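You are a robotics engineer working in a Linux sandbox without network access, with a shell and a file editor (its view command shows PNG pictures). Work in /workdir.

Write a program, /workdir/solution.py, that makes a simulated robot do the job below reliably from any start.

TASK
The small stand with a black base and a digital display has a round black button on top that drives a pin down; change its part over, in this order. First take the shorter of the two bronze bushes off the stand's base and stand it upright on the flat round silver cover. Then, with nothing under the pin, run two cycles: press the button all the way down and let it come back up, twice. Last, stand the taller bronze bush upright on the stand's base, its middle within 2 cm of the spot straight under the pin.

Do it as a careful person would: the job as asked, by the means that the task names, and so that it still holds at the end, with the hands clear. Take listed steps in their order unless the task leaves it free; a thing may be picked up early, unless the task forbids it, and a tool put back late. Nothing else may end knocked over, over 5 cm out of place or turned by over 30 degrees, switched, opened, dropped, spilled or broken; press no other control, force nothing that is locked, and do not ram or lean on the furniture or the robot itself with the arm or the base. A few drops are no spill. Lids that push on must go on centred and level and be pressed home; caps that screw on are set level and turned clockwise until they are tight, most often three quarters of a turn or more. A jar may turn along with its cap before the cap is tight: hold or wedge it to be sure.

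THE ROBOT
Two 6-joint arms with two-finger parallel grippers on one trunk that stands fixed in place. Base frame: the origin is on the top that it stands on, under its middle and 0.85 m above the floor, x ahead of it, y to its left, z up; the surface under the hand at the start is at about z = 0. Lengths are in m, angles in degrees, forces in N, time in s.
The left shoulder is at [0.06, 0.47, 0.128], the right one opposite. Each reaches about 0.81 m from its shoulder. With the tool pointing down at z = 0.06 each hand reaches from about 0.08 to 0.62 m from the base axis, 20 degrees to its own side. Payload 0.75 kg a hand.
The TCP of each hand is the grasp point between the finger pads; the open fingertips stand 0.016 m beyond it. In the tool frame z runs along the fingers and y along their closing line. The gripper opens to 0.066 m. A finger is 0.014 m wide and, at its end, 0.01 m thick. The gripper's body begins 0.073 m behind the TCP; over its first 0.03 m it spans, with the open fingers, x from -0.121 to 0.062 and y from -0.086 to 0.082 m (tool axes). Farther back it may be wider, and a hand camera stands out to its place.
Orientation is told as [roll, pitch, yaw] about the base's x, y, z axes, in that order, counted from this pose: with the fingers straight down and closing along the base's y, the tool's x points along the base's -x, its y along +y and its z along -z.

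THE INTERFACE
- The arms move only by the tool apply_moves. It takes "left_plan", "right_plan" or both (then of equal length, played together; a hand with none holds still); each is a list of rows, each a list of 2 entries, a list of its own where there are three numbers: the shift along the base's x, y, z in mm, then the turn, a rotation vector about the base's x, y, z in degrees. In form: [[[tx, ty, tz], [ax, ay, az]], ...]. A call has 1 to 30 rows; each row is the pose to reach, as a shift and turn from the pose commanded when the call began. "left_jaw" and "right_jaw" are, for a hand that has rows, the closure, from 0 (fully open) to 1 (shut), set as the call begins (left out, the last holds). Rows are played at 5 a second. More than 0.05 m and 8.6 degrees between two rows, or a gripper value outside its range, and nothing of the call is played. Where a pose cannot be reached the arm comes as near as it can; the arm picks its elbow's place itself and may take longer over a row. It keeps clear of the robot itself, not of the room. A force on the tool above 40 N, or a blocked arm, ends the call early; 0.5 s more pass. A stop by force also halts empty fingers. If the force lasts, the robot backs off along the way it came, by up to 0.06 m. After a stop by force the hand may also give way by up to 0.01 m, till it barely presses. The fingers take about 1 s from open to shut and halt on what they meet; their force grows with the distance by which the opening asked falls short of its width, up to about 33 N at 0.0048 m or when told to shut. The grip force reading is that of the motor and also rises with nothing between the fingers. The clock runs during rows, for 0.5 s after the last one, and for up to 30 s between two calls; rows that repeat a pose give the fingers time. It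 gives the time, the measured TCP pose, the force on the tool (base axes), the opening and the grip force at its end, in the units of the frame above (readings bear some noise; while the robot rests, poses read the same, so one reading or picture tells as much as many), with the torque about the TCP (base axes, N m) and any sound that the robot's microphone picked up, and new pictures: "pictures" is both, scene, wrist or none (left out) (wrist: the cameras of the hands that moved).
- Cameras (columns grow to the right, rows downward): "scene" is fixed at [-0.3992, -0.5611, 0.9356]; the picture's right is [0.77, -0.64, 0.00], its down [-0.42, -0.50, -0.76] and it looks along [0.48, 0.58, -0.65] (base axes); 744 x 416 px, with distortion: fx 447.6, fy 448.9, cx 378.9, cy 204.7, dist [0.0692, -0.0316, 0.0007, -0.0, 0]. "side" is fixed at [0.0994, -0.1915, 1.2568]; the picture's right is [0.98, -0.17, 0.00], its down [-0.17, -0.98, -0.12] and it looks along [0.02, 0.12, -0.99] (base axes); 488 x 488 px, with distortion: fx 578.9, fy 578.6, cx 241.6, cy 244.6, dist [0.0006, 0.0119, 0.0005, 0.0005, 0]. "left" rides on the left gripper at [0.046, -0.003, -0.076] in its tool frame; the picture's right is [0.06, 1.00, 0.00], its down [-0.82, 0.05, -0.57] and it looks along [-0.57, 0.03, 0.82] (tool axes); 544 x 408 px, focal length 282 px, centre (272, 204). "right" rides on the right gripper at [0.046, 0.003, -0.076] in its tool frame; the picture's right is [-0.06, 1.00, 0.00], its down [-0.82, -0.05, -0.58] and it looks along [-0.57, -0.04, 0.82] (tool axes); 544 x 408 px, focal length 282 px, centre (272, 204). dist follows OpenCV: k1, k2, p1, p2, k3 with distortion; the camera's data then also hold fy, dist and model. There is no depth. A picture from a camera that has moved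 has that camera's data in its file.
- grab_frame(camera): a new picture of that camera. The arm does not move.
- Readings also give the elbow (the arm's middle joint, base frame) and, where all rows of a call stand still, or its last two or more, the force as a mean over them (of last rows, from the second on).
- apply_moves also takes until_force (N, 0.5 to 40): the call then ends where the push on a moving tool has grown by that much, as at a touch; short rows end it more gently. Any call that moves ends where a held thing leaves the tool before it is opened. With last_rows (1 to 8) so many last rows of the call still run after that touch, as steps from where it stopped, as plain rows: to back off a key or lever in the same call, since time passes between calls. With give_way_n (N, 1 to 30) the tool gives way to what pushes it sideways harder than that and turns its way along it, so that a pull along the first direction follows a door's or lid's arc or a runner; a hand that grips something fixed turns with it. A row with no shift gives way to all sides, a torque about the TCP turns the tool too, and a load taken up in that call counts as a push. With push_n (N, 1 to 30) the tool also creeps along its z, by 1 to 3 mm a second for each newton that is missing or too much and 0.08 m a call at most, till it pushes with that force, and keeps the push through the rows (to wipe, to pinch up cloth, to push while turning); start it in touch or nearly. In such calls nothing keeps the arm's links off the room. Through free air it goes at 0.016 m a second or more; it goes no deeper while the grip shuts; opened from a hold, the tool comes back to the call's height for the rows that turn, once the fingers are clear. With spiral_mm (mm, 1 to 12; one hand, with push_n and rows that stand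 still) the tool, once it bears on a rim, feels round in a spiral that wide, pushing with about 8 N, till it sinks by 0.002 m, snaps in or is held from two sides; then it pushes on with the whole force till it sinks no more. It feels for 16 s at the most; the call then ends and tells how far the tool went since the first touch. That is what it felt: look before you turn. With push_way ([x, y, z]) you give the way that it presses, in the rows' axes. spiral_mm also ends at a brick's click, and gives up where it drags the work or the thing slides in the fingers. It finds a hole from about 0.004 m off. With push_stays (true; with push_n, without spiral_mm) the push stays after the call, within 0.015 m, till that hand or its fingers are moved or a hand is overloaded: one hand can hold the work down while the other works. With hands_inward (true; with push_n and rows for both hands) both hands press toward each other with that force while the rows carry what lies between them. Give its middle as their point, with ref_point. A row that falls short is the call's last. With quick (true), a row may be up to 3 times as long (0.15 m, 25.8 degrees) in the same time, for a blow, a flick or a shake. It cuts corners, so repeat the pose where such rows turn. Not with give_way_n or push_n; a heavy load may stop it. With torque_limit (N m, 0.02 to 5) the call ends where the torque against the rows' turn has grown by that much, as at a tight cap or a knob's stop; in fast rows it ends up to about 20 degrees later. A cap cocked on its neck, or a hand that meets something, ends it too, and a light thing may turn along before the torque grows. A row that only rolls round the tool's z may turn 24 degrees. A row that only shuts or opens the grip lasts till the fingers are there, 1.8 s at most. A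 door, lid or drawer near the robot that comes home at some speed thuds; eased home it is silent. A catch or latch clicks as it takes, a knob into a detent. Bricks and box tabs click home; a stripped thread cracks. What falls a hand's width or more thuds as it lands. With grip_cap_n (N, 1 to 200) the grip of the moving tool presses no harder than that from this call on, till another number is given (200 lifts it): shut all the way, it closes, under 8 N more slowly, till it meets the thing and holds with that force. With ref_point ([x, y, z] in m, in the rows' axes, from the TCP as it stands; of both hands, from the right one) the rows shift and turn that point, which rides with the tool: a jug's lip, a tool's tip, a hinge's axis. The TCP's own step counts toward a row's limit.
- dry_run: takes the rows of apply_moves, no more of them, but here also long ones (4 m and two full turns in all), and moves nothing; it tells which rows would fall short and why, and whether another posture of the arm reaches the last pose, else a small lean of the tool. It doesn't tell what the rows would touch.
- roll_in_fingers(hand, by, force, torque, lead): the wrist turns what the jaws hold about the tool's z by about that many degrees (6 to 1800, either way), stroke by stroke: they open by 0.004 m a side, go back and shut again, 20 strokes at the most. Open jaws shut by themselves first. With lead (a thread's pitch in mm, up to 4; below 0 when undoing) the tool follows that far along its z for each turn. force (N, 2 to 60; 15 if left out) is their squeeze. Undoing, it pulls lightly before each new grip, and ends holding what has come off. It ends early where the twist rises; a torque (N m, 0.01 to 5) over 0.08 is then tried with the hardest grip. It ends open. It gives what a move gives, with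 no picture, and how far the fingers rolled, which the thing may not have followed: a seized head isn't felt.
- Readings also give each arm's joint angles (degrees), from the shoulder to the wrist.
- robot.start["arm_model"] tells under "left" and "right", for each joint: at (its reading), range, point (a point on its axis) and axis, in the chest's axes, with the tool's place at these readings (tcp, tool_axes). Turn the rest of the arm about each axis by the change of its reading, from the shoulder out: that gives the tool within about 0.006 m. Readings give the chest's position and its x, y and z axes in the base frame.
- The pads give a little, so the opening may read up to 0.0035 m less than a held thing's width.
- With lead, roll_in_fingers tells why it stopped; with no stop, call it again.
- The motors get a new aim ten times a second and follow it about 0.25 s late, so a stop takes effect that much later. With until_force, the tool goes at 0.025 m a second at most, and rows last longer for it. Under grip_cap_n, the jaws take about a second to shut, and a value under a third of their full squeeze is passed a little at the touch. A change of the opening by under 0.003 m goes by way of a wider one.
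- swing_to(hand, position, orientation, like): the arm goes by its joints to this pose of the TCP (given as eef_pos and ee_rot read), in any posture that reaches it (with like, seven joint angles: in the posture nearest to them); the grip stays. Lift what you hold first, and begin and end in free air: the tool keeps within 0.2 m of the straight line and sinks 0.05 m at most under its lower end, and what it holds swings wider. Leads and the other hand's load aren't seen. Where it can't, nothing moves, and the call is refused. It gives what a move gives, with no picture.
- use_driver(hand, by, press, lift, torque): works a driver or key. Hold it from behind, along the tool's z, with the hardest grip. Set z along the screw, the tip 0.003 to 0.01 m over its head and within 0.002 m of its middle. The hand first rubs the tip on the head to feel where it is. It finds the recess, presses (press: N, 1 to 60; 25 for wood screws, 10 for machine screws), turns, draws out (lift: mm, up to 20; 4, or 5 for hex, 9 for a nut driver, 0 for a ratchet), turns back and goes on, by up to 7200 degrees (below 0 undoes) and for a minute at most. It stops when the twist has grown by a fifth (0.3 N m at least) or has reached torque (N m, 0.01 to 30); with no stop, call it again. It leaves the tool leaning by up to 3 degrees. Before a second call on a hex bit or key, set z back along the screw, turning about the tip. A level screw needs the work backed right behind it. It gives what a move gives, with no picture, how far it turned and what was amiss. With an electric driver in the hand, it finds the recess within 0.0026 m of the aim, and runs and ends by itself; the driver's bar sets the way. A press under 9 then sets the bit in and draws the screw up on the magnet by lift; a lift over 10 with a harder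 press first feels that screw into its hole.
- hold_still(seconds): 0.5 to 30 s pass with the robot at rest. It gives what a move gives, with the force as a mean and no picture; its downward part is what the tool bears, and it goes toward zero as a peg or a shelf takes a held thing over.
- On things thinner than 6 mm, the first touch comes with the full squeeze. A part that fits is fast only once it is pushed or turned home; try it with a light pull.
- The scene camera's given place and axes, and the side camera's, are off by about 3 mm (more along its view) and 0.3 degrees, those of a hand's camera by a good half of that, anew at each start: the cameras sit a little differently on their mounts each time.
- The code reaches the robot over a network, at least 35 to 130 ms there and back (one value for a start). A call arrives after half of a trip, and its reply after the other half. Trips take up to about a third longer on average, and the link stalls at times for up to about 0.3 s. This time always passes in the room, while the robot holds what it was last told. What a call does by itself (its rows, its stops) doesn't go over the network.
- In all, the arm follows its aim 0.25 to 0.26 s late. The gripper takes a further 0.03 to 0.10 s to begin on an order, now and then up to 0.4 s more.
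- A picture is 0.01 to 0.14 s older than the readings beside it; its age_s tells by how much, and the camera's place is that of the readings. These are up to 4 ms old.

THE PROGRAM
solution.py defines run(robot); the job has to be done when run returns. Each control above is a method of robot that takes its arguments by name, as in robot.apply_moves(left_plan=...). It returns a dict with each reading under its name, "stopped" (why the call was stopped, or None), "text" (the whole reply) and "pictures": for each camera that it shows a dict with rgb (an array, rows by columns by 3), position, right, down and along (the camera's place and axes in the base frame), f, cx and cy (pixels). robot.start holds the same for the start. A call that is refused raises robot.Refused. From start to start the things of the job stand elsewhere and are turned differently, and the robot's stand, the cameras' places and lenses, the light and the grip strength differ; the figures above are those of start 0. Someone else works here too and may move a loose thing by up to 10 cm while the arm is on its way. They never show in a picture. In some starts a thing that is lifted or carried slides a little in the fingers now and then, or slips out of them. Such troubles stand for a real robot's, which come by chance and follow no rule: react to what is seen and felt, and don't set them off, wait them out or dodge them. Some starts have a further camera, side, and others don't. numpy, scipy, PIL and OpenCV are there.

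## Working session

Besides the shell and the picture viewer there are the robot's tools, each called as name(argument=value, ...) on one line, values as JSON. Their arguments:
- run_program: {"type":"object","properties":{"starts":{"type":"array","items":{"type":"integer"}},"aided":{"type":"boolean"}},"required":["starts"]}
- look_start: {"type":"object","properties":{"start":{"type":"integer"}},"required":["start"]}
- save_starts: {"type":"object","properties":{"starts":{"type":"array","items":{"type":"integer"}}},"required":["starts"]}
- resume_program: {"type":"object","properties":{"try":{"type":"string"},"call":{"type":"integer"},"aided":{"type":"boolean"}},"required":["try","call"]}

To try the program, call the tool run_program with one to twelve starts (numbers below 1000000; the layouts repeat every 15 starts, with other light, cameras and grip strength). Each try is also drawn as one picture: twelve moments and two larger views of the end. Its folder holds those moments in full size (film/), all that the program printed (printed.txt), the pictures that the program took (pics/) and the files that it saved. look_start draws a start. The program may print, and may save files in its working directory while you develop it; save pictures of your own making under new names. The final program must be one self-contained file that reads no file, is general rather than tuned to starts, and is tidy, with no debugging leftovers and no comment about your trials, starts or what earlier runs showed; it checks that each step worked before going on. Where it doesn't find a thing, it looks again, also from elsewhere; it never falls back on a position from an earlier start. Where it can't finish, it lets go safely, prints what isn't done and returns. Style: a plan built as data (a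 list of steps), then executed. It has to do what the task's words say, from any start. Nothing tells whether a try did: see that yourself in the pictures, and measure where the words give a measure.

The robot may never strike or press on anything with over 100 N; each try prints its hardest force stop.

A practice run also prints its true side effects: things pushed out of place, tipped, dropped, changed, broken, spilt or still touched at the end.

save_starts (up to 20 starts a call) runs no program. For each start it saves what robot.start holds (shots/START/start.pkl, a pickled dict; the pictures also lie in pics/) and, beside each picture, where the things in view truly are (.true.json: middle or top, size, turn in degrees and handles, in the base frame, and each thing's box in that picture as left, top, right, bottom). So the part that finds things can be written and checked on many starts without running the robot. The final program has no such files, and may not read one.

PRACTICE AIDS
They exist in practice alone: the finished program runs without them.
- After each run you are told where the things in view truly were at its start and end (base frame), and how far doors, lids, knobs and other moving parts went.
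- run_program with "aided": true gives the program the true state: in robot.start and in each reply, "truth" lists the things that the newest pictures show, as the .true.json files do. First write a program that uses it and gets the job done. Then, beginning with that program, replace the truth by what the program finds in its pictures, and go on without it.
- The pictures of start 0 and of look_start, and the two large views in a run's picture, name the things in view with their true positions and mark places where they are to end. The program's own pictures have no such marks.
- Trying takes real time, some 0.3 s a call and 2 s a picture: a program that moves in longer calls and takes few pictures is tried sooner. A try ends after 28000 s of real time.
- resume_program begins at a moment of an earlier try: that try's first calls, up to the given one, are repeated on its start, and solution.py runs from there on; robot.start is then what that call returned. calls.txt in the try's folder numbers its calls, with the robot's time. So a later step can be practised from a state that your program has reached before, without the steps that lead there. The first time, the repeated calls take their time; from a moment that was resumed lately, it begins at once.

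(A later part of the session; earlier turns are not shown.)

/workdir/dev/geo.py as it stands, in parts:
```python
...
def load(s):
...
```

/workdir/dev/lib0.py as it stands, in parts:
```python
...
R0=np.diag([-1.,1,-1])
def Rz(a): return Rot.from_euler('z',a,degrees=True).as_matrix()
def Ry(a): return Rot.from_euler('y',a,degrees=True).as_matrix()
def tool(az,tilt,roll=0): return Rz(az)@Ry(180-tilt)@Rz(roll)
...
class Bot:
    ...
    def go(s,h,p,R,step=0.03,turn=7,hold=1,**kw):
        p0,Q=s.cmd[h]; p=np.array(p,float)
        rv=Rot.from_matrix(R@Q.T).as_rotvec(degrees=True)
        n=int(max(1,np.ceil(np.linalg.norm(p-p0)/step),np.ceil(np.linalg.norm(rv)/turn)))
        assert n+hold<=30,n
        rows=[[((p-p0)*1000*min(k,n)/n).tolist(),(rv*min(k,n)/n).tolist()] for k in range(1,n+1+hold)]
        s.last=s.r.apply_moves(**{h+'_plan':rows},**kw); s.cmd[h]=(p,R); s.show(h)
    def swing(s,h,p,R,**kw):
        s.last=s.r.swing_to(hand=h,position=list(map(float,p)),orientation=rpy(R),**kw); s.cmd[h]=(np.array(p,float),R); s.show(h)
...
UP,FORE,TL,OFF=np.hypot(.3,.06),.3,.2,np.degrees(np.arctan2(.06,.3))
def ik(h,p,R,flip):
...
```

run_program(starts=[0])

```text
start 0: the program ran to its end; ended at 53 s after 51 calls; force stops 0; side effects: none; picture: runs/004_start0/film.png
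truly, at the start (base frame, m): bronze bush middle [0.33, -0.074, 0.061], turned -90.0 degrees; bearing cover middle [0.035, -0.184, 0.006], turned 162.0 degrees; gauge plunger middle [0.333, -0.074, 0.203], slid to -0.0 (shut 0.0, open 0.07); bronze bush middle [0.069, 0.074, 0.025], turned 87.0 degrees; gauge table top [0.333, -0.074, 0.045], turned 180.0 degrees; metal ring middle [0.39, 0.325, 0.135], turned -100.0 degrees; metal ring middle [0.39, 0.65, 0.135], turned -86.0 degrees; twenty-eighth bench conveyor roller middle [0.39, 0.47, 0.044], turned to 0.0 degrees (shut 0.0, open 360.0); twenty-ninth bench conveyor roller middle [0.39, 0.424, 0.044], turned to -0.0 degrees (shut 0.0, open 360.0); twenty-seventh bench conveyor roller middle [0.39, 0.515, 0.044], turned to 0.0 degrees (shut 0.0, open 360.0); bench scale middle [0.372, -0.469, 0.03], turned -90.0 degrees; thirtieth bench conveyor roller middle [0.39, 0.378, 0.044], turned to -0.0 degrees (shut 0.0, open 360.0); twenty-sixth bench conveyor roller middle [0.39, 0.561, 0.044], turned to 0.0 degrees (shut 0.0, open 360.0); tare button middle [0.207, -0.544, 0.042], slid to -0.0 (shut 0.0, open 0.002); thirty-first bench conveyor roller middle [0.39, 0.332, 0.044], turned to -0.0 degrees (shut 0.0, open 360.0); twenty-fifth bench conveyor roller middle [0.39, 0.607, 0.044], turned to 0.0 degrees (shut 0.0, open 360.0)
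truly, at the end (base frame, m): bronze bush middle [0.33, -0.074, 0.061], turned -90.0 degrees; bearing cover middle [0.035, -0.184, 0.006], turned 162.0 degrees; gauge plunger middle [0.333, -0.074, 0.203], slid to -0.0 (shut 0.0, open 0.07); bronze bush middle [0.069, 0.074, 0.025], turned 87.0 degrees; gauge table top [0.333, -0.074, 0.045], turned 180.0 degrees; height gauge middle [0.38, -0.074, 0.143], turned -90.0 degrees; track stop button middle [0.265, 0.087, 0.067], slid to -0.0 (shut 0.0, open 0.004); track start button middle [0.21, 0.087, 0.067], slid to -0.0 (shut 0.0, open 0.004); track direction switch middle [0.335, 0.087, 0.073], turned to 0.0 degrees (shut 0.0, open 70.0); metal ring middle [0.39, 0.325, 0.135], turned -100.0 degrees; metal ring middle [0.39, 0.65, 0.135], turned -86.0 degrees; track power switch middle [0.425, 0.087, 0.073], turned to 70.0 degrees (shut 0.0, open 70.0); twenty-eighth bench conveyor roller middle [0.39, 0.47, 0.044], turned to 0.0 degrees (shut 0.0, open 360.0); twenty-ninth bench conveyor roller middle [0.39, 0.424, 0.044], turned to -0.0 degrees (shut 0.0, open 360.0); twenty-seventh bench conveyor roller middle [0.39, 0.515, 0.044], turned to 0.0 degrees (shut 0.0, open 360.0); thirtieth bench conveyor roller middle [0.39, 0.378, 0.044], turned to -0.0 degrees (shut 0.0, open 360.0)
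truly, parts that move: gauge plunger slides from 0 (shut) to 70 (open) mm: -0 at the start, -0 to -0 on the way, -0 at the end; twenty-eighth bench conveyor roller turns from 0 (shut) to 360 (open) degrees: 0 at the start, 0 to 0 on the way, 0 at the end; twenty-ninth bench conveyor roller turns from 0 (shut) to 360 (open) degrees: -0 at the start, -0 to -0 on the way, -0 at the end; twenty-seventh bench conveyor roller turns from 0 (shut) to 360 (open) degrees: 0 at the start, 0 to 0 on the way, 0 at the end; thirtieth bench conveyor roller turns from 0 (shut) to 360 (open) degrees: -0 at the start, -0 to -0 on the way, -0 at the end; twenty-sixth bench conveyor roller turns from 0 (shut) to 360 (open) degrees: 0 at the start, 0 to 0 on the way, 0 at the end; tare button slides from 0 (shut) to 2 (open) mm: -0 at the start, -0 to -0 on the way, -0 at the end; thirty-first bench conveyor roller turns from 0 (shut) to 360 (open) degrees: -0 at the start, -0 to -0 on the way, -0 at the end
.15]
t 37.6 right [ 0.2404 -0.1201  0.1218] err mm [ 0.4 -0.1  1.8] deg [ 0.   0.1 -0.4] q [87.7, 3.8, 0.0, 131.6, 94.8, -56.7, -51.2] F [-1.9, 2.7, 6.1] op 0.0662 0.1 None
     dq [-0.1  -0.07  0.   -0.47  0.62 -0.15 -0.7 ] ik(read)-q [ 0.08 -0.09  0.    0.12  0.06 -0.09  0.11]
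t 38.7 right [ 0.2392 -0.1213  0.1548] err mm [ -0.8  -1.3 -15.2] deg [-2.4  0.3  0.2] q [87.8, -1.2, 0.0, 128.9, 101.2, -57.7, -63.3] F [1.3, -1.8, -10.1] op 0.0662 0.0 None
     dq [-0.    1.89  0.    0.56  0.18  0.27 -0.19] ik(read)-q [ 0.04 -0.1   0.    0.08 -0.08 -0.02  0.11]
t 39.9 right [ 0.2407 -0.1189  0.1207] err mm [0.7 1.1 0.7] deg [-0.1  0.1 -0.5] q [87.7, 4.2, 0.0, 131.4, 94.8, -56.8, -51.1] F [-1.1, 3.4, 6.2] op 0.0662 0.0 None
     dq [-0.1   0.33  0.   -0.67  0.62 -0.25 -0.6 ] ik(read)-q [ 0.06 -0.08  0.    0.04  0.05 -0.06  0.04]
t 41.5 right [ 0.239  -0.1213  0.1537] err mm [ -1.   -1.3 -16.3] deg [-2.4  0.3  0.2] q [87.8, -1.0, 0.0, 128.9, 101.1, -57.7, -63.0] F [1.3, -0.6, -9.9] op 0.0662 0.1 None
     dq [-0.    2.09  0.    0.56  0.08  0.27  0.11] ik(read)-q [ 0.07 -0.16  0.    0.18 -0.11  0.    0.13]
t 43.0 right [ 0.2403 -0.1199  0.1197] err mm [ 0.3  0.1 -0.3] deg [-0.1  0.1 -0.3] q [87.7, 4.1, 0.0, 131.8, 94.5, -56.6, -50.8] F [-1.2, 2.4, 6.3] op 0.0662 0.0 None
     dq [-0.1   0.23  0.   -0.27  0.32 -0.05 -0.3 ] ik(read)-q [ 0.09 -0.06  0.    0.04  0.03 -0.11  0.09]
t 45.2 right [ 0.239  -0.1218  0.1545] err mm [ -1.   -1.8 -15.5] deg [-2.4  0.3  0.2] q [87.8, -1.3, 0.0, 129.0, 101.1, -57.7, -63.1] F [0.2, 0.9, -9.7] op 0.0662 0.0 None
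     dq [-0.    1.79  0.    0.66  0.08  0.27  0.01] ik(read)-q [ 0.07 -0.05  0.    0.11 -0.01 -0.02  0.06]
t 47.4 right [ 0.2406 -0.1199  0.1199] err mm [ 0.6  0.1 -0.1] deg [-0.2  0.  -0.4] q [87.7, 4.1, 0.0, 131.6, 94.7, -56.7, -50.9] F [0.2, 2.4, 5.5] op 0.0662 0.1 None
     dq [-0.1   0.23  0.   -0.47  0.52 -0.15 -0.4 ] ik(read)-q [ 0.06 -0.04  0.    0.16 -0.08 -0.07  0.07]
t 50.1 right [ 0.239  -0.1221  0.153 ] err mm [ -1.   -2.1 -17. ] deg [-2.5  0.4  0.1] q [87.8, -1.1, 0.0, 129.1, 101.0, -57.7, -62.9] F [1.9, -0.3, -9.3] op 0.0662 0.1 None
     dq [-0.    1.99  0.    0.76 -0.02  0.27  0.21] ik(read)-q [ 0.07 -0.08  0.    0.09  0.09 -0.01  0.06]
t 52.9 right [ 0.2407 -0.1207  0.1194] err mm [ 0.7 -0.7 -0.6] deg [-0.  -0.  -0.4] q [87.7, 4.1, 0.0, 131.8, 94.5, -56.7, -50.6] F [-0.3, 2.4, 6.1] op 0.0662 0.1 None
     dq [-0.1   0.23  0.   -0.27  0.32 -0.15 -0.1 ] ik(read)-q [ 0.05 -0.06  0.    0.2  -0.14 -0.1   0.19]
```

```bash
cd /workdir; head -c 4500 runs/004_start0/printed.txt; echo; python3 - <<'E'
import pickle, numpy as np
np.set_printoptions(suppress=True,linewidth=200,precision=2)
D=pickle.load(open('runs/004_start0/D.pkl','rb'))
for (p,R),q,r in D: print((p*1000), (np.array(r['right_eef_pos'])-p)*1000, np.delete(r['right_joint angles']-q,2), r['right_ft_force'])
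E
```

```text
t 4.1 right [ 0.2405 -0.1195  0.2002] err mm [0.5 0.5 0.2] deg [0.3 0.2 0.2] q [87.5, -6.4, 0.0, 125.3, 104.8, -58.8, -70.3] F [2.5, 3.1, 4.9] op 0.0662 0.1 None
     dq [-0.3   0.    0.   -0.04  0.03  0.58  0.01] ik(read)-q [ 0.08 -0.16  0.    0.1  -0.09 -0.05  0.1 ]
time_s: 4.1
left_eef_pos: [0.3001, 0.4705, 0.3263]
left_ee_rot: [0.0, 0.3, 0.0]
left_ft_force: [0.3, 0.2, -0.6]
left_torque: [-0.07, 0.05, 0.01]
left_opening: 0.0661
left_grip_force: 0.1
left_joint angles: [-0.1, -19.3, 0.0, 90.8, 0.0, 108.9, -0.2]
left_elbow: [0.0184, 0.4699, 0.4328]
right_eef_pos: [0.2405, -0.1195, 0.2002]
right_ee_rot: [0.9, -63.9, 19.4]
right_ft_force: [2.5, 3.1, 4.9]
right_torque: [0.13, 0.06, 0.37]
right_opening: 0.0662
right_grip_force: 0.1
right_joint angles: [87.5, -6.4, 0.0, 125.3, 104.8, -58.8, -70.3]
right_elbow: [0.063, -0.4464, 0.4331]
chest position: [0.0002, -0.0001, 0.128]
chest axes: [[1.0, 0.0, 0.0], [0.0, 1.0, 0.0], [0.0, 0.0, 1.0]]
{'stopped': None, 'text': "right hand would fall short: row 2, 3, 4 (row 2: the arm would meet the robot's body; short by 0.083 m and 0.0 degrees; no clear posture reaches the last pose from here)", 'right hand would fall short': "row 2, 3, 4 (row 2: the arm would meet the robot's body; short by 0.083 m and 0.0 degrees; no clear posture reaches the last pose from here)", 'pictures': {}}
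{'stopped': None, 'text': 'every row is in reach', 'every row is in reach': '', 'pictures': {}}
t 5.6 right [ 0.2403 -0.1198  0.1194] err mm [ 0.3  0.2 -0.6] deg [-0.1  0.1 -0.5] q [87.8, 4.3, 0.0, 131.6, 94.6, -56.8, -50.7] F [0.5, 2.6, 5.6] op 0.0662 0.0 None
     dq [-0.    0.43  0.   -0.47  0.42 -0.25 -0.2 ] ik(read)-q [ 0.04 -0.11  0.    0.11  0.08 -0.08  0.03]
t 6.3 right [ 0.2402 -0.1199  0.119 ] err mm [ 0.2  0.1 -4. ] deg [-0.4 -0.1 -0.3] q [87.8, 4.3, 0.0, 131.7, 94.6, -56.8, -51.1] F [0.3, 2.6, 1.7] op 0.0662 0.1 None
     dq [-0.    0.9   0.   -0.19 -0.   -0.2   0.17] ik(read)-q [ 0.05 -0.07  0.    0.06  0.02 -0.08  0.16]
t 7.1 right [ 0.2401 -0.121   0.1179] err mm [ 0.1 -1.  -8.1] deg [-1.2  0.1 -0.3] q [87.8, 4.3, 0.0, 131.7, 95.2, -56.8, -51.9] F [1.3, 2.4, -2.7] op 0.0662 0.1 None
     dq [-0.    1.36  0.   -0.01  0.18 -0.14  0.14] ik(read)-q [ 0.02 -0.1   0.    0.08 -0.06 -0.    0.06]
t 7.9 right [ 0.2397 -0.1218  0.1172] err mm [ -0.3  -1.8 -11.8] deg [-1.9  0.1 -0.1] q [87.8, 4.3, 0.0, 131.7, 95.5, -56.7, -52.8] F [0.4, 2.9, -7.1] op 0.0662 0.1 None
     dq [-0.    1.81  0.    0.18  0.05  0.01  0.01] ik(read)-q [ 0.06 -0.13  0.    0.1   0.04 -0.1   0.06]
t 8.6 right [ 0.2396 -0.1223  0.1179] err mm [ -0.4  -2.3 -14.1] deg [-2.2  0.2 -0. ] q [87.8, 4.1, 0.0, 131.7, 95.9, -56.7, -53.5] F [-0.6, 3.7, -8.1] op 0.0662 0.1 None
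     dq [-0.    2.06  0.    0.37  0.03  0.08  0.07] ik(read)-q [ 0.04 -0.16  0.    0.07  0.01 -0.05  0.05]
t 9.4 right [ 0.2395 -0.123   0.1189] err mm [ -0.5  -3.  -16.1] deg [-2.6  0.2 -0.1] q [87.8, 3.8, 0.0, 131.6, 96.3, -56.7, -54.2] F [0.2, -1.5, -9.9] op 0.0662 0.1 None
     dq [-0.    2.2   0.    0.47  0.02  0.15  0.14] ik(read)-q [ 0.05 -0.11  0.    0.09  0.11 -0.11 -0.04]
t 10.2 right [ 0.2393 -0.1234  0.1219] err mm [ -0.7  -3.4 -16.1] deg [-2.5  0.3  0. ] q [87.8, 3.2, 0.0, 131.5, 96.8, -56.7, -55.0] F [1.0, -1.0, -10.1] op 0.0662 0.0 None
     dq [-0.    2.04  0.    0.58  0.1   0.22  0.1 ] ik(read)-q [ 0.05 -0.09  0.    0.17 -0.07 -0.09  0.13]
t 10.9 right [ 0.2394 -0.1232  0.1224] err mm [ -0.6  -3.2 -12.6] deg [-2.1  0.3 -0.1] q [87.8, 3.2, 0.0, 131.5, 96.7, -56.7, -54.6] F [1.1, 1.5, -5.8] op 0.0662 0.1 None
     dq [-0.    1.6   0.    0.37  0.42  0.15 -0.26] ik(read)-q [ 0.03 -0.15  0.    0.18 -0.07 -0.05  0.11]
t 11.7 right [ 0.2394 -0.1222  0.1235] err mm [-0.6 -2.2 -8.5] deg [-1.5  0.3 -0.2] q [87.8, 3.2, 0.0, 131.5, 96.4, -56.8, -54.0] F [0.1, 0.6, -2.6] op 0.0662 0.0 None
     dq [-0.    1.16  0.    0.17  0.53 -0.02 -0.43] ik(read)-q [ 0.08 -0.13  0.    0.07 -0.03 -0.06  0.12]
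t 12.4 right [ 0.2398 -0.1211  0.1246] err mm [-0.2 -1.1 -4.4] deg [-0.8  0.2 -0.2] q [87.8, 3.2, 0.0, 131.5, 95.9, -56.8, -53.1] F [-0.9, 2.3, 1.6] op 0.0662 0.1 None
     dq [-0.    0.71  0.   -0.02  0.45 -0.09 -0.29] ik(read)-q [ 0.03 -0.14  0.    0.02  0.04  0.   -0.03]
t 13.2 right [ 0.2399 -0.1207  0.1251] err mm [-0.1 -0.7 -0.9] deg [-0.3  0.2 -0.2] q [87.8, 3.2, 0.0, 131.5, 95.6, -56.8, -52.5] F [-0.3, 1.6, 5.1] op 0.0662 0.2 None
     dq [-0.    0.26  0.   -0.21  0.58 -0.14 -0.46] ik(read)-q [ 0.01 -0.18  0.    0.1  -0.03  0.06  0.05]
t 14.0 right [ 0.24   -0.1203  
[ 240. -120.  200.] [0.5 0.5 0.2] [-0.3   0.   -0.04  0.03  0.58  0.01] [2.5, 3.1, 4.9]
[ 240. -120.  120.] [ 0.3  0.2 -0.6] [-0.    0.43 -0.47  0.42 -0.25 -0.2 ] [0.5, 2.6, 5.6]
[ 240. -120.  123.] [ 0.2  0.1 -4. ] [-0.    0.9  -0.19 -0.   -0.2   0.17] [0.3, 2.6, 1.7]
[ 240. -120.  126.] [ 0.1 -1.  -8.1] [-0.    1.36 -0.01  0.18 -0.14  0.14] [1.3, 2.4, -2.7]
[ 240. -120.  129.] [ -0.3  -1.8 -11.8] [-0.    1.81  0.18  0.05  0.01  0.01] [0.4, 2.9, -7.1]
[ 240. -120.  132.] [ -0.4  -2.3 -14.1] [-0.    2.06  0.37  0.03  0.08  0.07] [-0.6, 3.7, -8.1]
[ 240. -120.  135.] [ -0.5  -3.  -16.1] [-0.    2.2   0.47  0.02  0.15  0.14] [0.2, -1.5, -9.9]
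[ 240. -120.  138.] [ -0.7  -3.4 -16.1] [-0.    2.04  0.58  0.1   0.22  0.1 ] [1.0, -1.0, -10.1]
[ 240. -120.  135.] [ -0.6  -3.2 -12.6] [-0.    1.6   0.37  0.42  0.15 -0.26] [1.1, 1.5, -5.8]
[ 240. -120.  132.] [-0.6 -2.2 -8.5] [-0.    1.16  0.17  0.53 -0.02 -0.43] [0.1, 0.6, -2.6]
[ 240. -120.  129.] [-0.2 -1.1 -4.4] [-0.    0.71 -0.02  0.45 -0.09 -0.29] [-0.9, 2.3, 1.6]
[ 240. -120.  126.] [-0.1 -0.7 -0.9] [-0.    0.26 -0.21  0.58 -0.14 -0.46] [-0.3, 1.6, 5.1]
[ 240. -120.  123.] [ 0.  -0.3  0.5] [-0.    0.1  -0.39  0.6  -0.2  -0.53] [0.0, 1.5, 5.3]
[ 240. -120.  120.] [-0.1  1.   0.4] [-0.    0.23 -0.47  0.42 -0.05 -0.5 ] [-1.7, 3.2, 6.8]
[ 243. -120.  120.] [-0.9  0.5  0.1] [ 0.19  0.21 -0.34  0.53 -0.16 -0.46] [-1.4, 4.0, 5.9]
[ 246. -120.  120.] [-0.9  0.3 -0.4] [ 0.09  0.28 -0.31  0.43 -0.17 -0.31] [-2.3, 0.4, 6.0]
[ 249. -120.  120.] [-1.2  0.  -0.9] [ 0.18  0.26 -0.17  0.53 -0.28 -0.27] [-2.0, 1.7, 5.2]
[ 252. -120.  120.] [-0.7 -0.6 -1. ] [ 0.07  0.22 -0.12  0.33 -0.19 -0.23] [-1.4, 1.2, 4.9]
[ 255. -120.  120.] [-0.9 -0.7 -1.1] [ 0.17  0.28 -0.07  0.44 -0.21 -0.19] [-2.8, -0.6, 4.9]
[ 258. -120.  120.] [-0.7 -0.9 -1.6] [ 0.06  0.24 -0.01  0.34 -0.12 -0.15] [-1.4, -0.6, 5.0]
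[ 255. -120.  120.] [ 1.2 -0.4 -2. ] [-0.33  0.38 -0.07 -0.16  0.29 -0.19] [1.6, -1.8, 4.5]
[ 252. -120.  120.] [ 0.8  0.4 -2.5] [-0.23  0.42 -0.12 -0.17  0.41 -0.03] [2.0, -0.6, 5.1]
[ 249. -120.  120.] [ 1.   0.2 -2.6] [-0.32  0.46 -0.07 -0.17  0.42 -0.07] [2.3, 0.9, 3.6]
[ 246. -120.  120.] [ 0.6  0.1 -3. ] [-0.21  0.48 -0.11 -0.07  0.33 -0.11] [1.1, -0.7, 3.8]
[ 243. -120.  120.] [ 0.8 -0.2 -3.3] [-0.31  0.51 -0.14  0.03  0.34 -0.16] [1.7, 2.3, 1.3]
[ 240. -120.  120.] [ 0.4  0.1 -3.5] [-0.2   0.53 -0.07  0.02  0.35 -0.2 ] [2.6, 0.2, 3.1]
[ 240. -117.  120.] [ 0.1 -3.5 -4. ] [-0.12  0.18  0.46  0.09  0.28 -0.09] [0.6, -10.8, 2.1]
[ 240. -114.  120.] [ 0.2 -3.8 -5. ] [-0.15  0.22  0.69  0.06  0.31  0.02] [2.2, -12.8, 1.3]
[ 240. -111.  120.] [ 0.1 -3.8 -4.8] [-0.17  0.17  0.63  0.02  0.34  0.04] [1.8, -13.4, 2.3]
[ 240. -108.  120.] [ 0.2 -3.8 -4.8] [-0.19  0.22  0.56  0.08  0.37 -0.03] [1.5, -12.8, 1.6]
[ 240. -105.  120.] [ 0.1 -3.8 -4.1] [-0.11  0.07  0.6   0.14  0.3  -0.21] [1.3, -13.1, 0.6]
[ 240. -102.  120.] [ 0.  -4.1 -4.4] [-0.13  0.03  0.65  0.1   0.33 -0.08] [2.1, -13.3, 2.1]
[ 240. -105.  120.] [-0.1 -1.  -4.3] [-0.11  0.57  0.    0.24  0.3  -0.21] [1.5, -1.3, 3.1]
[ 240. -108.  120.] [ 0.   0.5 -5.5] [-0.09  1.02 -0.34  0.38  0.27 -0.23] [1.7, 7.7, 2.5]
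[ 240. -111.  120.] [-0.3 -0.2 -9. ] [-0.07  1.47 -0.17  0.32  0.24 -0.26] [0.8, 11.3, -2.3]
[ 240. -114.  120.] [ -0.3  -0.3 -11.6] [-0.05  1.82 -0.21  0.26  0.21 -0.28] [-0.1, 13.4, -4.9]
[ 240. -117.  120.] [ -0.1  -0.4 -11.6] [-0.02  1.88 -0.24  0.39  0.18 -0.39] [0.3, 14.5, -5.3]
[ 240. -120.  120.] [ -0.3   0.6 -11.4] [-0.    2.03 -0.37  0.32  0.15 -0.4 ] [-1.0, 14.5, -5.4]
[ 240. -120.  120.] [ -0.2   0.1 -11.5] [-0.1   1.93 -0.27  0.32  0.15 -0.4 ] [-1.7, 12.0, -5.1]
[ 240. -120.  170.] [ -0.5  -1.9 -17.9] [-0.    2.19  0.86 -0.22  0.37  0.41] [0.6, -0.4, -9.7]
[ 240. -120.  120.] [ 0.4 -0.1  1.8] [-0.1  -0.07 -0.47  0.62 -0.15 -0.7 ] [-1.9, 2.7, 6.1]
[ 240. -120.  170.] [ -0.8  -1.3 -15.2] [-0.    1.89  0.56  0.18  0.27 -0.19] [1.3, -1.8, -10.1]
[ 240. -120.  120.] [0.7 1.1 0.7] [-0.1   0.33 -0.67  0.62 -0.25 -0.6 ] [-1.1, 3.4, 6.2]
[ 240. -120.  170.] [ -1.   -1.3 -16.3] [-0.    2.09  0.56  0.08  0.27  0.11] [1.3, -0.6, -9.9]
[ 240. -120.  120.] [ 0.3  0.1 -0.3] [-0.1   0.23 -0.27  0.32 -0.05 -0.3 ] [-1.2, 2.4, 6.3]
[ 240. -120.  170.] [ -1.   -1.8 -15.5] [-0.    1.79  0.66  0.08  0.27  0.01] [0.2, 0.9, -9.7]
[ 240. -120.  120.] [ 0.6  0.1 -0.1] [-0.1   0.23 -0.47  0.52 -0.15 -0.4 ] [0.2, 2.4, 5.5]
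[ 240. -120.  170.] [ -1.   -2.1 -17. ] [-0.    1.99  0.76 -0.02  0.27  0.21] [1.9, -0.3, -9.3]
[ 240. -120.  120.] [ 0.7 -0.7 -0.6] [-0.1   0.23 -0.27  0.32 -0.15 -0.1 ] [-0.3, 2.4, 6.1]
```

```bash
cd /workdir; cat >> dev/lib0.py <<'E'
def frames(h,q):
    s=1 if h=='right' else -1
    S=np.array([.06,-.47*s,.128]); A=Rz(s*q[0]); E=S+A@Ry(q[1]+OFF)@[0,0,UP]; B=A@Ry(q[1]+q[3]); W=E+B@[0,0,FORE]
    C=B@Rz(s*q[4]); R=C@Ry(q[5])@Rz(s*q[6]); P=W+TL*R[:,2]
    ax=np.array([[0,0,s],A[:,1],A[:,1],s*B[:,2],C[:,1],s*R[:,2]]); pt=np.array([S,S,E,W,W,W])
    return P,R,ax,pt
E
cat dev/lib0.py > solution.py; cat >> solution.py <<'E'
def run(robot):
    b=Bot(robot); D=[]; rng=np.random.default_rng(1); b.show=lambda h:None
    for h,s in(('right',1),('left',-1)):
        def rec(): D.append((h,b.cmd[h],ik(h,*b.cmd[h],True),{k:v for k,v in b.last.items() if k not in('pictures','text')}))
        b.go(h,[0.26,-.47*s,0.42],tool(0,20))
        P=[(.2,-.15,.25,20),(.2,-.12,.15,20),(.2,-.02,.15,30),(.2,.04,.2,45),(.15,-.05,.14,70),(.1,-.2,.13,20),(.06,-.27,.14,10),(.2,-.28,.16,10),(.2,-.15,.3,10)] if s==1 else [(.15,.1,.32,20),(.15,.1,.16,20),(.2,-.02,.16,30),(.2,-.08,.2,40),(.1,.17,.16,20)]
        for i,(x,y,z,az) in enumerate(P):
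            p=np.array([x,y*1.,z]); R=tool(az*s,64)
            if i==0: b.swing(h,p,R,like=ik(h,p,R,True).tolist())
            else: b.go(h,p,R)
            rec()
            for k in range(5):
                b.go(h,p+rng.uniform(-.025,.025,3),tool(az*s+rng.uniform(-5,5),64+rng.uniform(-3,3)),step=.015); rec()
        b.go(h,[.15,-.2*s,.35],tool(10*s,64)); b.swing(h,[.3,-.47*s,.36],tool(0,0),like=[0,-19,0,90,0,108,0])
    pickle.dump(D,open('D.pkl','wb'))
E
```

```text
(no output)
```

run_program(starts=[4,8,12])

```text
start 4: the program ran to its end; ended at 137 s after 90 calls; force stops 0; side effects: none; picture: runs/005_start4/film.png
truly, at the start (base frame, m): bronze bush middle [0.33, -0.115, 0.061], turned -90.0 degrees; bearing cover middle [0.162, -0.206, 0.006], turned 169.0 degrees; gauge plunger middle [0.333, -0.115, 0.203], slid to -0.0 (shut 0.0, open 0.07); bronze bush middle [0.091, -0.074, 0.025], turned -2.0 degrees; gauge table top [0.333, -0.115, 0.045], turned 180.0 degrees; metal ring middle [0.39, 0.425, 0.135], turned -100.0 degrees; thirtieth bench conveyor roller middle [0.39, 0.478, 0.044], turned to -0.0 degrees (shut 0.0, open 360.0); thirty-first bench conveyor roller middle [0.39, 0.432, 0.044], turned to -0.0 degrees (shut 0.0, open 360.0); twenty-ninth bench conveyor roller middle [0.39, 0.524, 0.044], turned to -0.0 degrees (shut 0.0, open 360.0); bench scale middle [0.372, -0.51, 0.03], turned -90.0 degrees; thirty-second bench conveyor roller middle [0.39, 0.387, 0.044], turned to -0.0 degrees (shut 0.0, open 360.0); twenty-eighth bench conveyor roller middle [0.39, 0.57, 0.044], turned to 0.0 degrees (shut 0.0, open 360.0); tare button middle [0.207, -0.585, 0.042], slid to -0.0 (shut 0.0, open 0.002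); thirty-third bench conveyor roller middle [0.39, 0.341, 0.044], turned to -0.0 degrees (shut 0.0, open 360.0); twenty-seventh bench conveyor roller middle [0.39, 0.615, 0.044], turned to 0.0 degrees (shut 0.0, open 360.0); thirty-fourth bench conveyor roller middle [0.39, 0.295, 0.044], turned to 0.0 degrees (shut 0.0, open 360.0)
truly, at the end (base frame, m): bronze bush middle [0.33, -0.115, 0.061], turned -90.0 degrees; bearing cover middle [0.162, -0.206, 0.006], turned 169.0 degrees; gauge plunger middle [0.333, -0.115, 0.203], slid to -0.0 (shut 0.0, open 0.07); bronze bush middle [0.091, -0.074, 0.025], turned -2.0 degrees; gauge table top [0.333, -0.115, 0.045], turned 180.0 degrees; metal ring middle [0.39, 0.425, 0.135], turned -100.0 degrees; thirtieth bench conveyor roller middle [0.39, 0.478, 0.044], turned to -0.0 degrees (shut 0.0, open 360.0); thirty-first bench conveyor roller middle [0.39, 0.432, 0.044], turned to -0.0 degrees (shut 0.0, open 360.0); twenty-ninth bench conveyor roller middle [0.39, 0.524, 0.044], turned to -0.0 degrees (shut 0.0, open 360.0); bench scale middle [0.372, -0.51, 0.03], turned -90.0 degrees; thirty-second bench conveyor roller middle [0.39, 0.387, 0.044], turned to -0.0 degrees (shut 0.0, open 360.0); twenty-eighth bench conveyor roller middle [0.39, 0.57, 0.044], turned to 0.0 degrees (shut 0.0, open 360.0); tare button middle [0.207, -0.585, 0.042], slid to -0.0 (shut 0.0, open 0.002); thirty-third bench conveyor roller middle [0.39, 0.341, 0.044], turned to -0.0 degrees (shut 0.0, open 360.0); twenty-seventh bench conveyor roller middle [0.39, 0.615, 0.044], turned to 0.0 degrees (shut 0.0, open 360.0); metal ring middle [0.39, 0.75, 0.135], turned -86.0 degrees
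truly, parts that move: gauge plunger slides from 0 (shut) to 70 (open) mm: -0 at the start, -0 to -0 on the way, -0 at the end; thirtieth bench conveyor roller turns from 0 (shut) to 360 (open) degrees: -0 at the start, -0 to -0 on the way, -0 at the end; thirty-first bench conveyor roller turns from 0 (shut) to 360 (open) degrees: -0 at the start, -0 to -0 on the way, -0 at the end; twenty-ninth bench conveyor roller turns from 0 (shut) to 360 (open) degrees: -0 at the start, -0 to -0 on the way, -0 at the end; thirty-second bench conveyor roller turns from 0 (shut) to 360 (open) degrees: -0 at the start, -0 to -0 on the way, -0 at the end; twenty-eighth bench conveyor roller turns from 0 (shut) to 360 (open) degrees: 0 at the start, 0 to 0 on the way, 0 at the end; tare button slides from 0 (shut) to 2 (open) mm: -0 at the start, -0 to -0 on the way, -0 at the end; thirty-third bench conveyor roller turns from 0 (shut) to 360 (open) degrees: -0 at the start, -0 to -0 on the way, -0 at the end

start 8: the program ran to its end; ended at 139 s after 90 calls; force stops 0; side effects: none; picture: runs/005_start8/film.png
truly, at the start (base frame, m): bronze bush middle [0.33, -0.13, 0.061], turned -90.0 degrees; bearing cover middle [0.044, -0.251, 0.006], turned -99.0 degrees; gauge plunger middle [0.333, -0.13, 0.203], slid to -0.0 (shut 0.0, open 0.07); bronze bush middle [0.071, -0.055, 0.025], turned -3.0 degrees; gauge table top [0.333, -0.13, 0.045], turned 180.0 degrees; metal ring middle [0.39, 0.425, 0.135], turned -100.0 degrees; thirtieth bench conveyor roller middle [0.39, 0.478, 0.044], turned to -0.0 degrees (shut 0.0, open 360.0); thirty-first bench conveyor roller middle [0.39, 0.432, 0.044], turned to -0.0 degrees (shut 0.0, open 360.0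); twenty-ninth bench conveyor roller middle [0.39, 0.524, 0.044], turned to -0.0 degrees (shut 0.0, open 360.0); bench scale middle [0.372, -0.525, 0.03], turned -90.0 degrees; thirty-second bench conveyor roller middle [0.39, 0.387, 0.044], turned to -0.0 degrees (shut 0.0, open 360.0); twenty-eighth bench conveyor roller middle [0.39, 0.57, 0.044], turned to 0.0 degrees (shut 0.0, open 360.0); thirty-third bench conveyor roller middle [0.39, 0.341, 0.044], turned to -0.0 degrees (shut 0.0, open 360.0); tare button middle [0.207, -0.6, 0.042], slid to -0.0 (shut 0.0, open 0.002); twenty-seventh bench conveyor roller middle [0.39, 0.615, 0.044], turned to 0.0 degrees (shut 0.0, open 360.0); thirty-fourth bench conveyor roller middle [0.39, 0.295, 0.044], turned to 0.0 degrees (shut 0.0, open 360.0)
truly, at the end (base frame, m): bronze bush middle [0.33, -0.13, 0.061], turned -90.0 degrees; bearing cover middle [0.044, -0.251, 0.006], turned -99.0 degrees; gauge plunger middle [0.333, -0.13, 0.203], slid to -0.0 (shut 0.0, open 0.07); bronze bush middle [0.071, -0.055, 0.025], turned -3.0 degrees; gauge table top [0.333, -0.13, 0.045], turned 180.0 degrees; metal ring middle [0.39, 0.425, 0.135], turned -100.0 degrees; thirtieth bench conveyor roller middle [0.39, 0.478, 0.044], turned to -0.0 degrees (shut 0.0, open 360.0); thirty-first bench conveyor roller middle [0.39, 0.432, 0.044], turned to -0.0 degrees (shut 0.0, open 360.0); twenty-ninth bench conveyor roller middle [0.39, 0.524, 0.044], turned to -0.0 degrees (shut 0.0, open 360.0); thirty-second bench conveyor roller middle [0.39, 0.387, 0.044], turned to -0.0 degrees (shut 0.0, open 360.0); bench scale middle [0.372, -0.525, 0.03], turned -90.0 degrees; twenty-eighth bench conveyor roller middle [0.39, 0.57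, 0.044], turned to 0.0 degrees (shut 0.0, open 360.0); thirty-third bench conveyor roller middle [0.39, 0.341, 0.044], turned to -0.0 degrees (shut 0.0, open 360.0); tare button middle [0.207, -0.6, 0.042], slid to -0.0 (shut 0.0, open 0.002); twenty-seventh bench conveyor roller middle [0.39, 0.615, 0.044], turned to 0.0 degrees (shut 0.0, open 360.0); metal ring middle [0.39, 0.75, 0.135], turned -86.0 degrees
truly, parts that move: gauge plunger slides from 0 (shut) to 70 (open) mm: -0 at the start, -0 to -0 on the way, -0 at the end; thirtieth bench conveyor roller turns from 0 (shut) to 360 (open) degrees: -0 at the start, -0 to -0 on the way, -0 at the end; thirty-first bench conveyor roller turns from 0 (shut) to 360 (open) degrees: -0 at the start, -0 to -0 on the way, -0 at the end; twenty-ninth bench conveyor roller turns from 0 (shut) to 360 (open) degrees: -0 at the start, -0 to -0 on the way, -0 at the end; thirty-second bench conveyor roller turns from 0 (shut) to 360 (open) degrees: -0 at the start, -0 to -0 on the way, -0 at the end; twenty-eighth bench conveyor roller turns from 0 (shut) to 360 (open) degrees: 0 at the start, 0 to 0 on the way, 0 at the end; thirty-third bench conveyor roller turns from 0 (shut) to 360 (open) degrees: -0 at the start, -0 to -0 on the way, -0 at the end; tare button slides from 0 (shut) to 2 (open) mm: -0 at the start, -0 to -0 on the way, -0 at the end

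start 12: the program ran to its end; ended at 142 s after 90 calls; force stops 0; side effects: none; picture: runs/005_start12/film.png
truly, at the start (base frame, m): bronze bush middle [0.33, -0.125, 0.061], turned -90.0 degrees; bearing cover middle [0.065, -0.165, 0.006], turned -133.0 degrees; gauge plunger middle [0.333, -0.125, 0.203], slid to -0.0 (shut 0.0, open 0.07); bronze bush middle [0.098, 0.049, 0.025], turned 141.0 degrees; gauge table top [0.333, -0.125, 0.045], turned 180.0 degrees; metal ring middle [0.39, 0.425, 0.135], turned -100.0 degrees; thirtieth bench conveyor roller middle [0.39, 0.478, 0.044], turned to -0.0 degrees (shut 0.0, open 360.0); thirty-first bench conveyor roller middle [0.39, 0.432, 0.044], turned to -0.0 degrees (shut 0.0, open 360.0); twenty-ninth bench conveyor roller middle [0.39, 0.524, 0.044], turned to -0.0 degrees (shut 0.0, open 360.0); bench scale middle [0.372, -0.52, 0.03], turned -90.0 degrees; thirty-second bench conveyor roller middle [0.39, 0.387, 0.044], turned to -0.0 degrees (shut 0.0, open 360.0); twenty-eighth bench conveyor roller middle [0.39, 0.57, 0.044], turned to 0.0 degrees (shut 0.0, open 360.0); thirty-third bench conveyor roller middle [0.39, 0.341, 0.044], turned to -0.0 degrees (shut 0.0, open 360.0); tare button middle [0.207, -0.595, 0.042], slid to -0.0 (shut 0.0, open 0.002); twenty-seventh bench conveyor roller middle [0.39, 0.615, 0.044], turned to 0.0 degrees (shut 0.0, open 360.0); thirty-fourth bench conveyor roller middle [0.39, 0.295, 0.044], turned to 0.0 degrees (shut 0.0, open 360.0)
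truly, at the end (base frame, m): bronze bush middle [0.33, -0.125, 0.061], turned -90.0 degrees; bearing cover middle [0.065, -0.165, 0.006], turned -133.0 degrees; gauge plunger middle [0.333, -0.125, 0.203], slid to -0.0 (shut 0.0, open 0.07); bronze bush middle [0.098, 0.049, 0.025], turned 141.0 degrees; gauge table top [0.333, -0.125, 0.045], turned 180.0 degrees; metal ring middle [0.39, 0.425, 0.135], turned -100.0 degrees; thirtieth bench conveyor roller middle [0.39, 0.478, 0.044], turned to -0.0 degrees (shut 0.0, open 360.0); thirty-first bench conveyor roller middle [0.39, 0.432, 0.044], turned to -0.0 degrees (shut 0.0, open 360.0); twenty-ninth bench conveyor roller middle [0.39, 0.524, 0.044], turned to -0.0 degrees (shut 0.0, open 360.0); bench scale middle [0.372, -0.52, 0.03], turned -90.0 degrees; thirty-second bench conveyor roller middle [0.39, 0.387, 0.044], turned to -0.0 degrees (shut 0.0, open 360.0); twenty-eighth bench conveyor roller middle [0.39, 0.57, 0.044], turned to 0.0 degrees (shut 0.0, open 360.0); thirty-third bench conveyor roller middle [0.39, 0.341, 0.044], turned to -0.0 degrees (shut 0.0, open 360.0); tare button middle [0.207, -0.595, 0.042], slid to -0.0 (shut 0.0, open 0.002); twenty-seventh bench conveyor roller middle [0.39, 0.615, 0.044], turned to 0.0 degrees (shut 0.0, open 360.0); metal ring middle [0.39, 0.75, 0.135], turned -86.0 degrees
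truly, parts that move: gauge plunger slides from 0 (shut) to 70 (open) mm: -0 at the start, -0 to -0 on the way, -0 at the end; thirtieth bench conveyor roller turns from 0 (shut) to 360 (open) degrees: -0 at the start, -0 to -0 on the way, -0 at the end; thirty-first bench conveyor roller turns from 0 (shut) to 360 (open) degrees: -0 at the start, -0 to -0 on the way, -0 at the end; twenty-ninth bench conveyor roller turns from 0 (shut) to 360 (open) degrees: -0 at the start, -0 to -0 on the way, -0 at the end; thirty-second bench conveyor roller turns from 0 (shut) to 360 (open) degrees: -0 at the start, -0 to -0 on the way, -0 at the end; twenty-eighth bench conveyor roller turns from 0 (shut) to 360 (open) degrees: 0 at the start, 0 to 0 on the way, 0 at the end; thirty-third bench conveyor roller turns from 0 (shut) to 360 (open) degrees: -0 at the start, -0 to -0 on the way, -0 at the end; tare button slides from 0 (shut) to 2 (open) mm: -0 at the start, -0 to -0 on the way, -0 at the end
```

```bash
cd /workdir; cat > dev/fr.py <<'E'
import sys; sys.path.insert(0,'dev')
from lib0 import *
np.set_printoptions(suppress=True,linewidth=200,precision=2)
for s in (4,8,12):
  D=pickle.load(open(f'runs/005_start{s}/D.pkl','rb'))
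  for hand in('right','left'):
    rows=[]; prev=None
    for h,(p,R),q,r in D:
        if h!=hand: continue
        pm=np.array(r[h+'_eef_pos']); Rm=Rot.from_euler('xyz',r[h+'_ee_rot'],degrees=True).as_matrix()@R0
        qm=ik(h,pm,Rm,True); P,_,ax,pt=frames(h,qm)
        tau=np.array([a@(np.cross(P-c,r[h+'_ft_force'])+r[h+'_torque']) for a,c in zip(ax,pt)])
        g=np.array([a@np.cross(P-.1*Rm[:,2]-c,[0,0,-1]) for a,c in zip(ax,pt)])
        if prev is not None: rows.append((np.delete(qm-q,2),np.delete(q-prev,2),tau,g))
        prev=q
    E,M,TAU,G=map(np.array,zip(*rows))
    print(s,hand)
    for j in range(6):
        ok=(abs(M[:,j])>2)&(abs(M[:,j])<12)&(abs(E).max(1)<4); sg=np.sign(M[ok,j])
        A=np.c_[np.ones(ok.sum()),G[ok,j],-sg,-sg*abs(G[ok,j])]
        if j in(0,5): A=A[:,[0,2]]
        c=np.linalg.lstsq(A,E[ok,j],rcond=None)[0]
        ok2=abs(E).max(1)<4
        B=np.c_[np.ones(len(E)),G[:,j],TAU[:,j]][ok2]; c2=np.linalg.lstsq(B,E[ok2,j],rcond=1e-3)[0]
        print('  j',j,ok.sum(),'c0,g,dir,dir*g',c,'res %.2f'%np.std(A@c-E[ok,j]),' | c0,g,tau',c2,'res %.2f'%np.std(B@c2-E[ok2,j]),'g range',np.array([G[:,j].min(),G[:,j].max()]))
E
python3 dev/fr.py
```

```text
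4 right
  j 0 37 c0,g,dir,dir*g [0.05 0.19] res 0.11  | c0,g,tau [0.05 0.   0.03] res 0.20 g range [0. 0.]
  j 1 32 c0,g,dir,dir*g [-0.26  3.47  0.47  0.99] res 0.15  | c0,g,tau [0.15 1.02 0.55] res 0.47 g range [0.13 0.46]
  j 2 33 c0,g,dir,dir*g [0.22 0.31 0.33 0.62] res 0.21  | c0,g,tau [0.19 0.23 0.17] res 0.22 g range [0.15 0.34]
  j 3 31 c0,g,dir,dir*g [  0.51  -2.97   0.86 -10.79] res 0.23  | c0,g,tau [ 0.47 -1.86 -0.01] res 0.35 g range [0.01 0.09]
  j 4 34 c0,g,dir,dir*g [ 0.03  1.59  0.35 -1.  ] res 0.16  | c0,g,tau [ 0.02  2.43 -0.03] res 0.33 g range [0.01 0.09]
  j 5 31 c0,g,dir,dir*g [-0.08  0.24] res 0.35  | c0,g,tau [-0.05 -0.   -0.11] res 0.40 g range [-0.  0.]
4 left
  j 0 16 c0,g,dir,dir*g [0.02 0.21] res 0.09  | c0,g,tau [-0.    0.    0.04] res 0.20 g range [0. 0.]
  j 1 18 c0,g,dir,dir*g [-0.22  3.33  0.12  2.24] res 0.10  | c0,g,tau [0.24 1.14 0.56] res 0.38 g range [0.25 0.5 ]
  j 2 18 c0,g,dir,dir*g [ 0.7  -1.33  0.37  0.15] res 0.21  | c0,g,tau [ 0.52 -0.83  0.18] res 0.20 g range [0.2  0.35]
  j 3 19 c0,g,dir,dir*g [ 0.06  3.9  -0.09  5.59] res 0.26  | c0,g,tau [-0.54 12.31 -0.08] res 0.34 g range [0.05 0.09]
  j 4 12 c0,g,dir,dir*g [-0.    5.33  0.15  1.91] res 0.11  | c0,g,tau [ 0.01  2.41 -0.03] res 0.23 g range [-0.01  0.06]
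  j 5 20 c0,g,dir,dir*g [0.01 0.21] res 0.34  | c0,g,tau [0.04 0.   0.13] res 0.36 g range [-0.  0.]
8 right
  j 0 37 c0,g,dir,dir*g [-0.01  0.13] res 0.20  | c0,g,tau [0.   0.   0.02] res 0.23 g range [0. 0.]
  j 1 32 c0,g,dir,dir*g [0.05 2.26 0.21 1.61] res 0.21  | c0,g,tau [0.09 1.26 0.5 ] res 0.47 g range [0.13 0.46]
  j 2 33 c0,g,dir,dir*g [ 0.35  0.03 -0.08  1.91] res 0.20  | c0,g,tau [ 0.29 -0.01  0.15] res 0.19 g range [0.15 0.34]
  j 3 31 c0,g,dir,dir*g [ 0.4  -1.18  0.47 -4.5 ] res 0.34  | c0,g,tau [-0.03  4.74  0.04] res 0.41 g range [0.01 0.09]
  j 4 34 c0,g,dir,dir*g [ 0.14 -0.46  0.22 -0.36] res 0.18  | c0,g,tau [ 0.06  0.86 -0.01] res 0.30 g range [0.01 0.09]
  j 5 31 c0,g,dir,dir*g [-0.07  0.11] res 0.38  | c0,g,tau [0.   0.   0.07] res 0.40 g range [-0.  0.]
8 left
  j 0 16 c0,g,dir,dir*g [-0.07  0.21] res 0.24  | c0,g,tau [-0.07  0.    0.03] res 0.34 g range [0. 0.]
  j 1 18 c0,g,dir,dir*g [-0.37  3.57  0.23  1.68] res 0.17  | c0,g,tau [0.1  1.4  0.54] res 0.33 g range [0.25 0.51]
  j 2 18 c0,g,dir,dir*g [ 0.9  -1.89  0.88 -1.95] res 0.26  | c0,g,tau [ 0.69 -1.21  0.16] res 0.32 g range [0.2  0.35]
  j 3 19 c0,g,dir,dir*g [-0.5  10.27  0.27  0.12] res 0.22  | c0,g,tau [-0.62 12.07 -0.02] res 0.34 g range [0.05 0.09]
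  j 4 12 c0,g,dir,dir*g [-0.15 10.29  0.13  2.44] res 0.17  | c0,g,tau [-0.16  8.8   0.02] res 0.29 g range [-0.01  0.06]
  j 5 20 c0,g,dir,dir*g [-0.08  0.25] res 0.25  | c0,g,tau [-0.08  0.   -0.33] res 0.39 g range [-0.  0.]
12 right
  j 0 37 c0,g,dir,dir*g [0.06 0.21] res 0.22  | c0,g,tau [0.06 0.   0.05] res 0.28 g range [0. 0.]
  j 1 32 c0,g,dir,dir*g [-0.09  2.97  0.48  1.17] res 0.20  | c0,g,tau [0.35 0.43 0.58] res 0.51 g range [0.13 0.46]
  j 2 33 c0,g,dir,dir*g [0.06 1.09 0.23 0.91] res 0.21  | c0,g,tau [0.12 0.51 0.16] res 0.21 g range [0.15 0.34]
  j 3 31 c0,g,dir,dir*g [ 0.86 -7.71  0.28 -1.37] res 0.43  | c0,g,tau [ 0.52 -2.69 -0.01] res 0.43 g range [0.01 0.09]
  j 4 34 c0,g,dir,dir*g [0.01 0.89 0.14 2.36] res 0.19  | c0,g,tau [ 0.02  1.19 -0.04] res 0.30 g range [0.01 0.08]
  j 5 31 c0,g,dir,dir*g [-0.05  0.29] res 0.46  | c0,g,tau [-0.05  0.    1.67] res 0.45 g range [-0.  0.]
12 left
  j 0 16 c0,g,dir,dir*g [-0.08  0.19] res 0.18  | c0,g,tau [-0.04  0.    0.03] res 0.23 g range [0. 0.]
  j 1 18 c0,g,dir,dir*g [-0.05  2.86  0.4   1.57] res 0.15  | c0,g,tau [0.19 1.31 0.54] res 0.47 g range [0.25 0.5 ]
  j 2 18 c0,g,dir,dir*g [0.26 0.19 0.47 0.34] res 0.30  | c0,g,tau [-0.09  1.3   0.18] res 0.31 g range [0.2  0.35]
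  j 3 19 c0,g,dir,dir*g [ 0.21  1.29 -0.77 12.82] res 0.25  | c0,g,tau [-0.24  7.87 -0.04] res 0.28 g range [0.05 0.09]
  j 4 12 c0,g,dir,dir*g [ 0.21  0.53  0.44 -3.22] res 0.11  | c0,g,tau [ 0.06  0.91 -0.02] res 0.33 g range [-0.01  0.06]
  j 5 20 c0,g,dir,dir*g [-0.14  0.21] res 0.27  | c0,g,tau [-0.07  0.    2.01] res 0.40 g range [-0.  0.]
```

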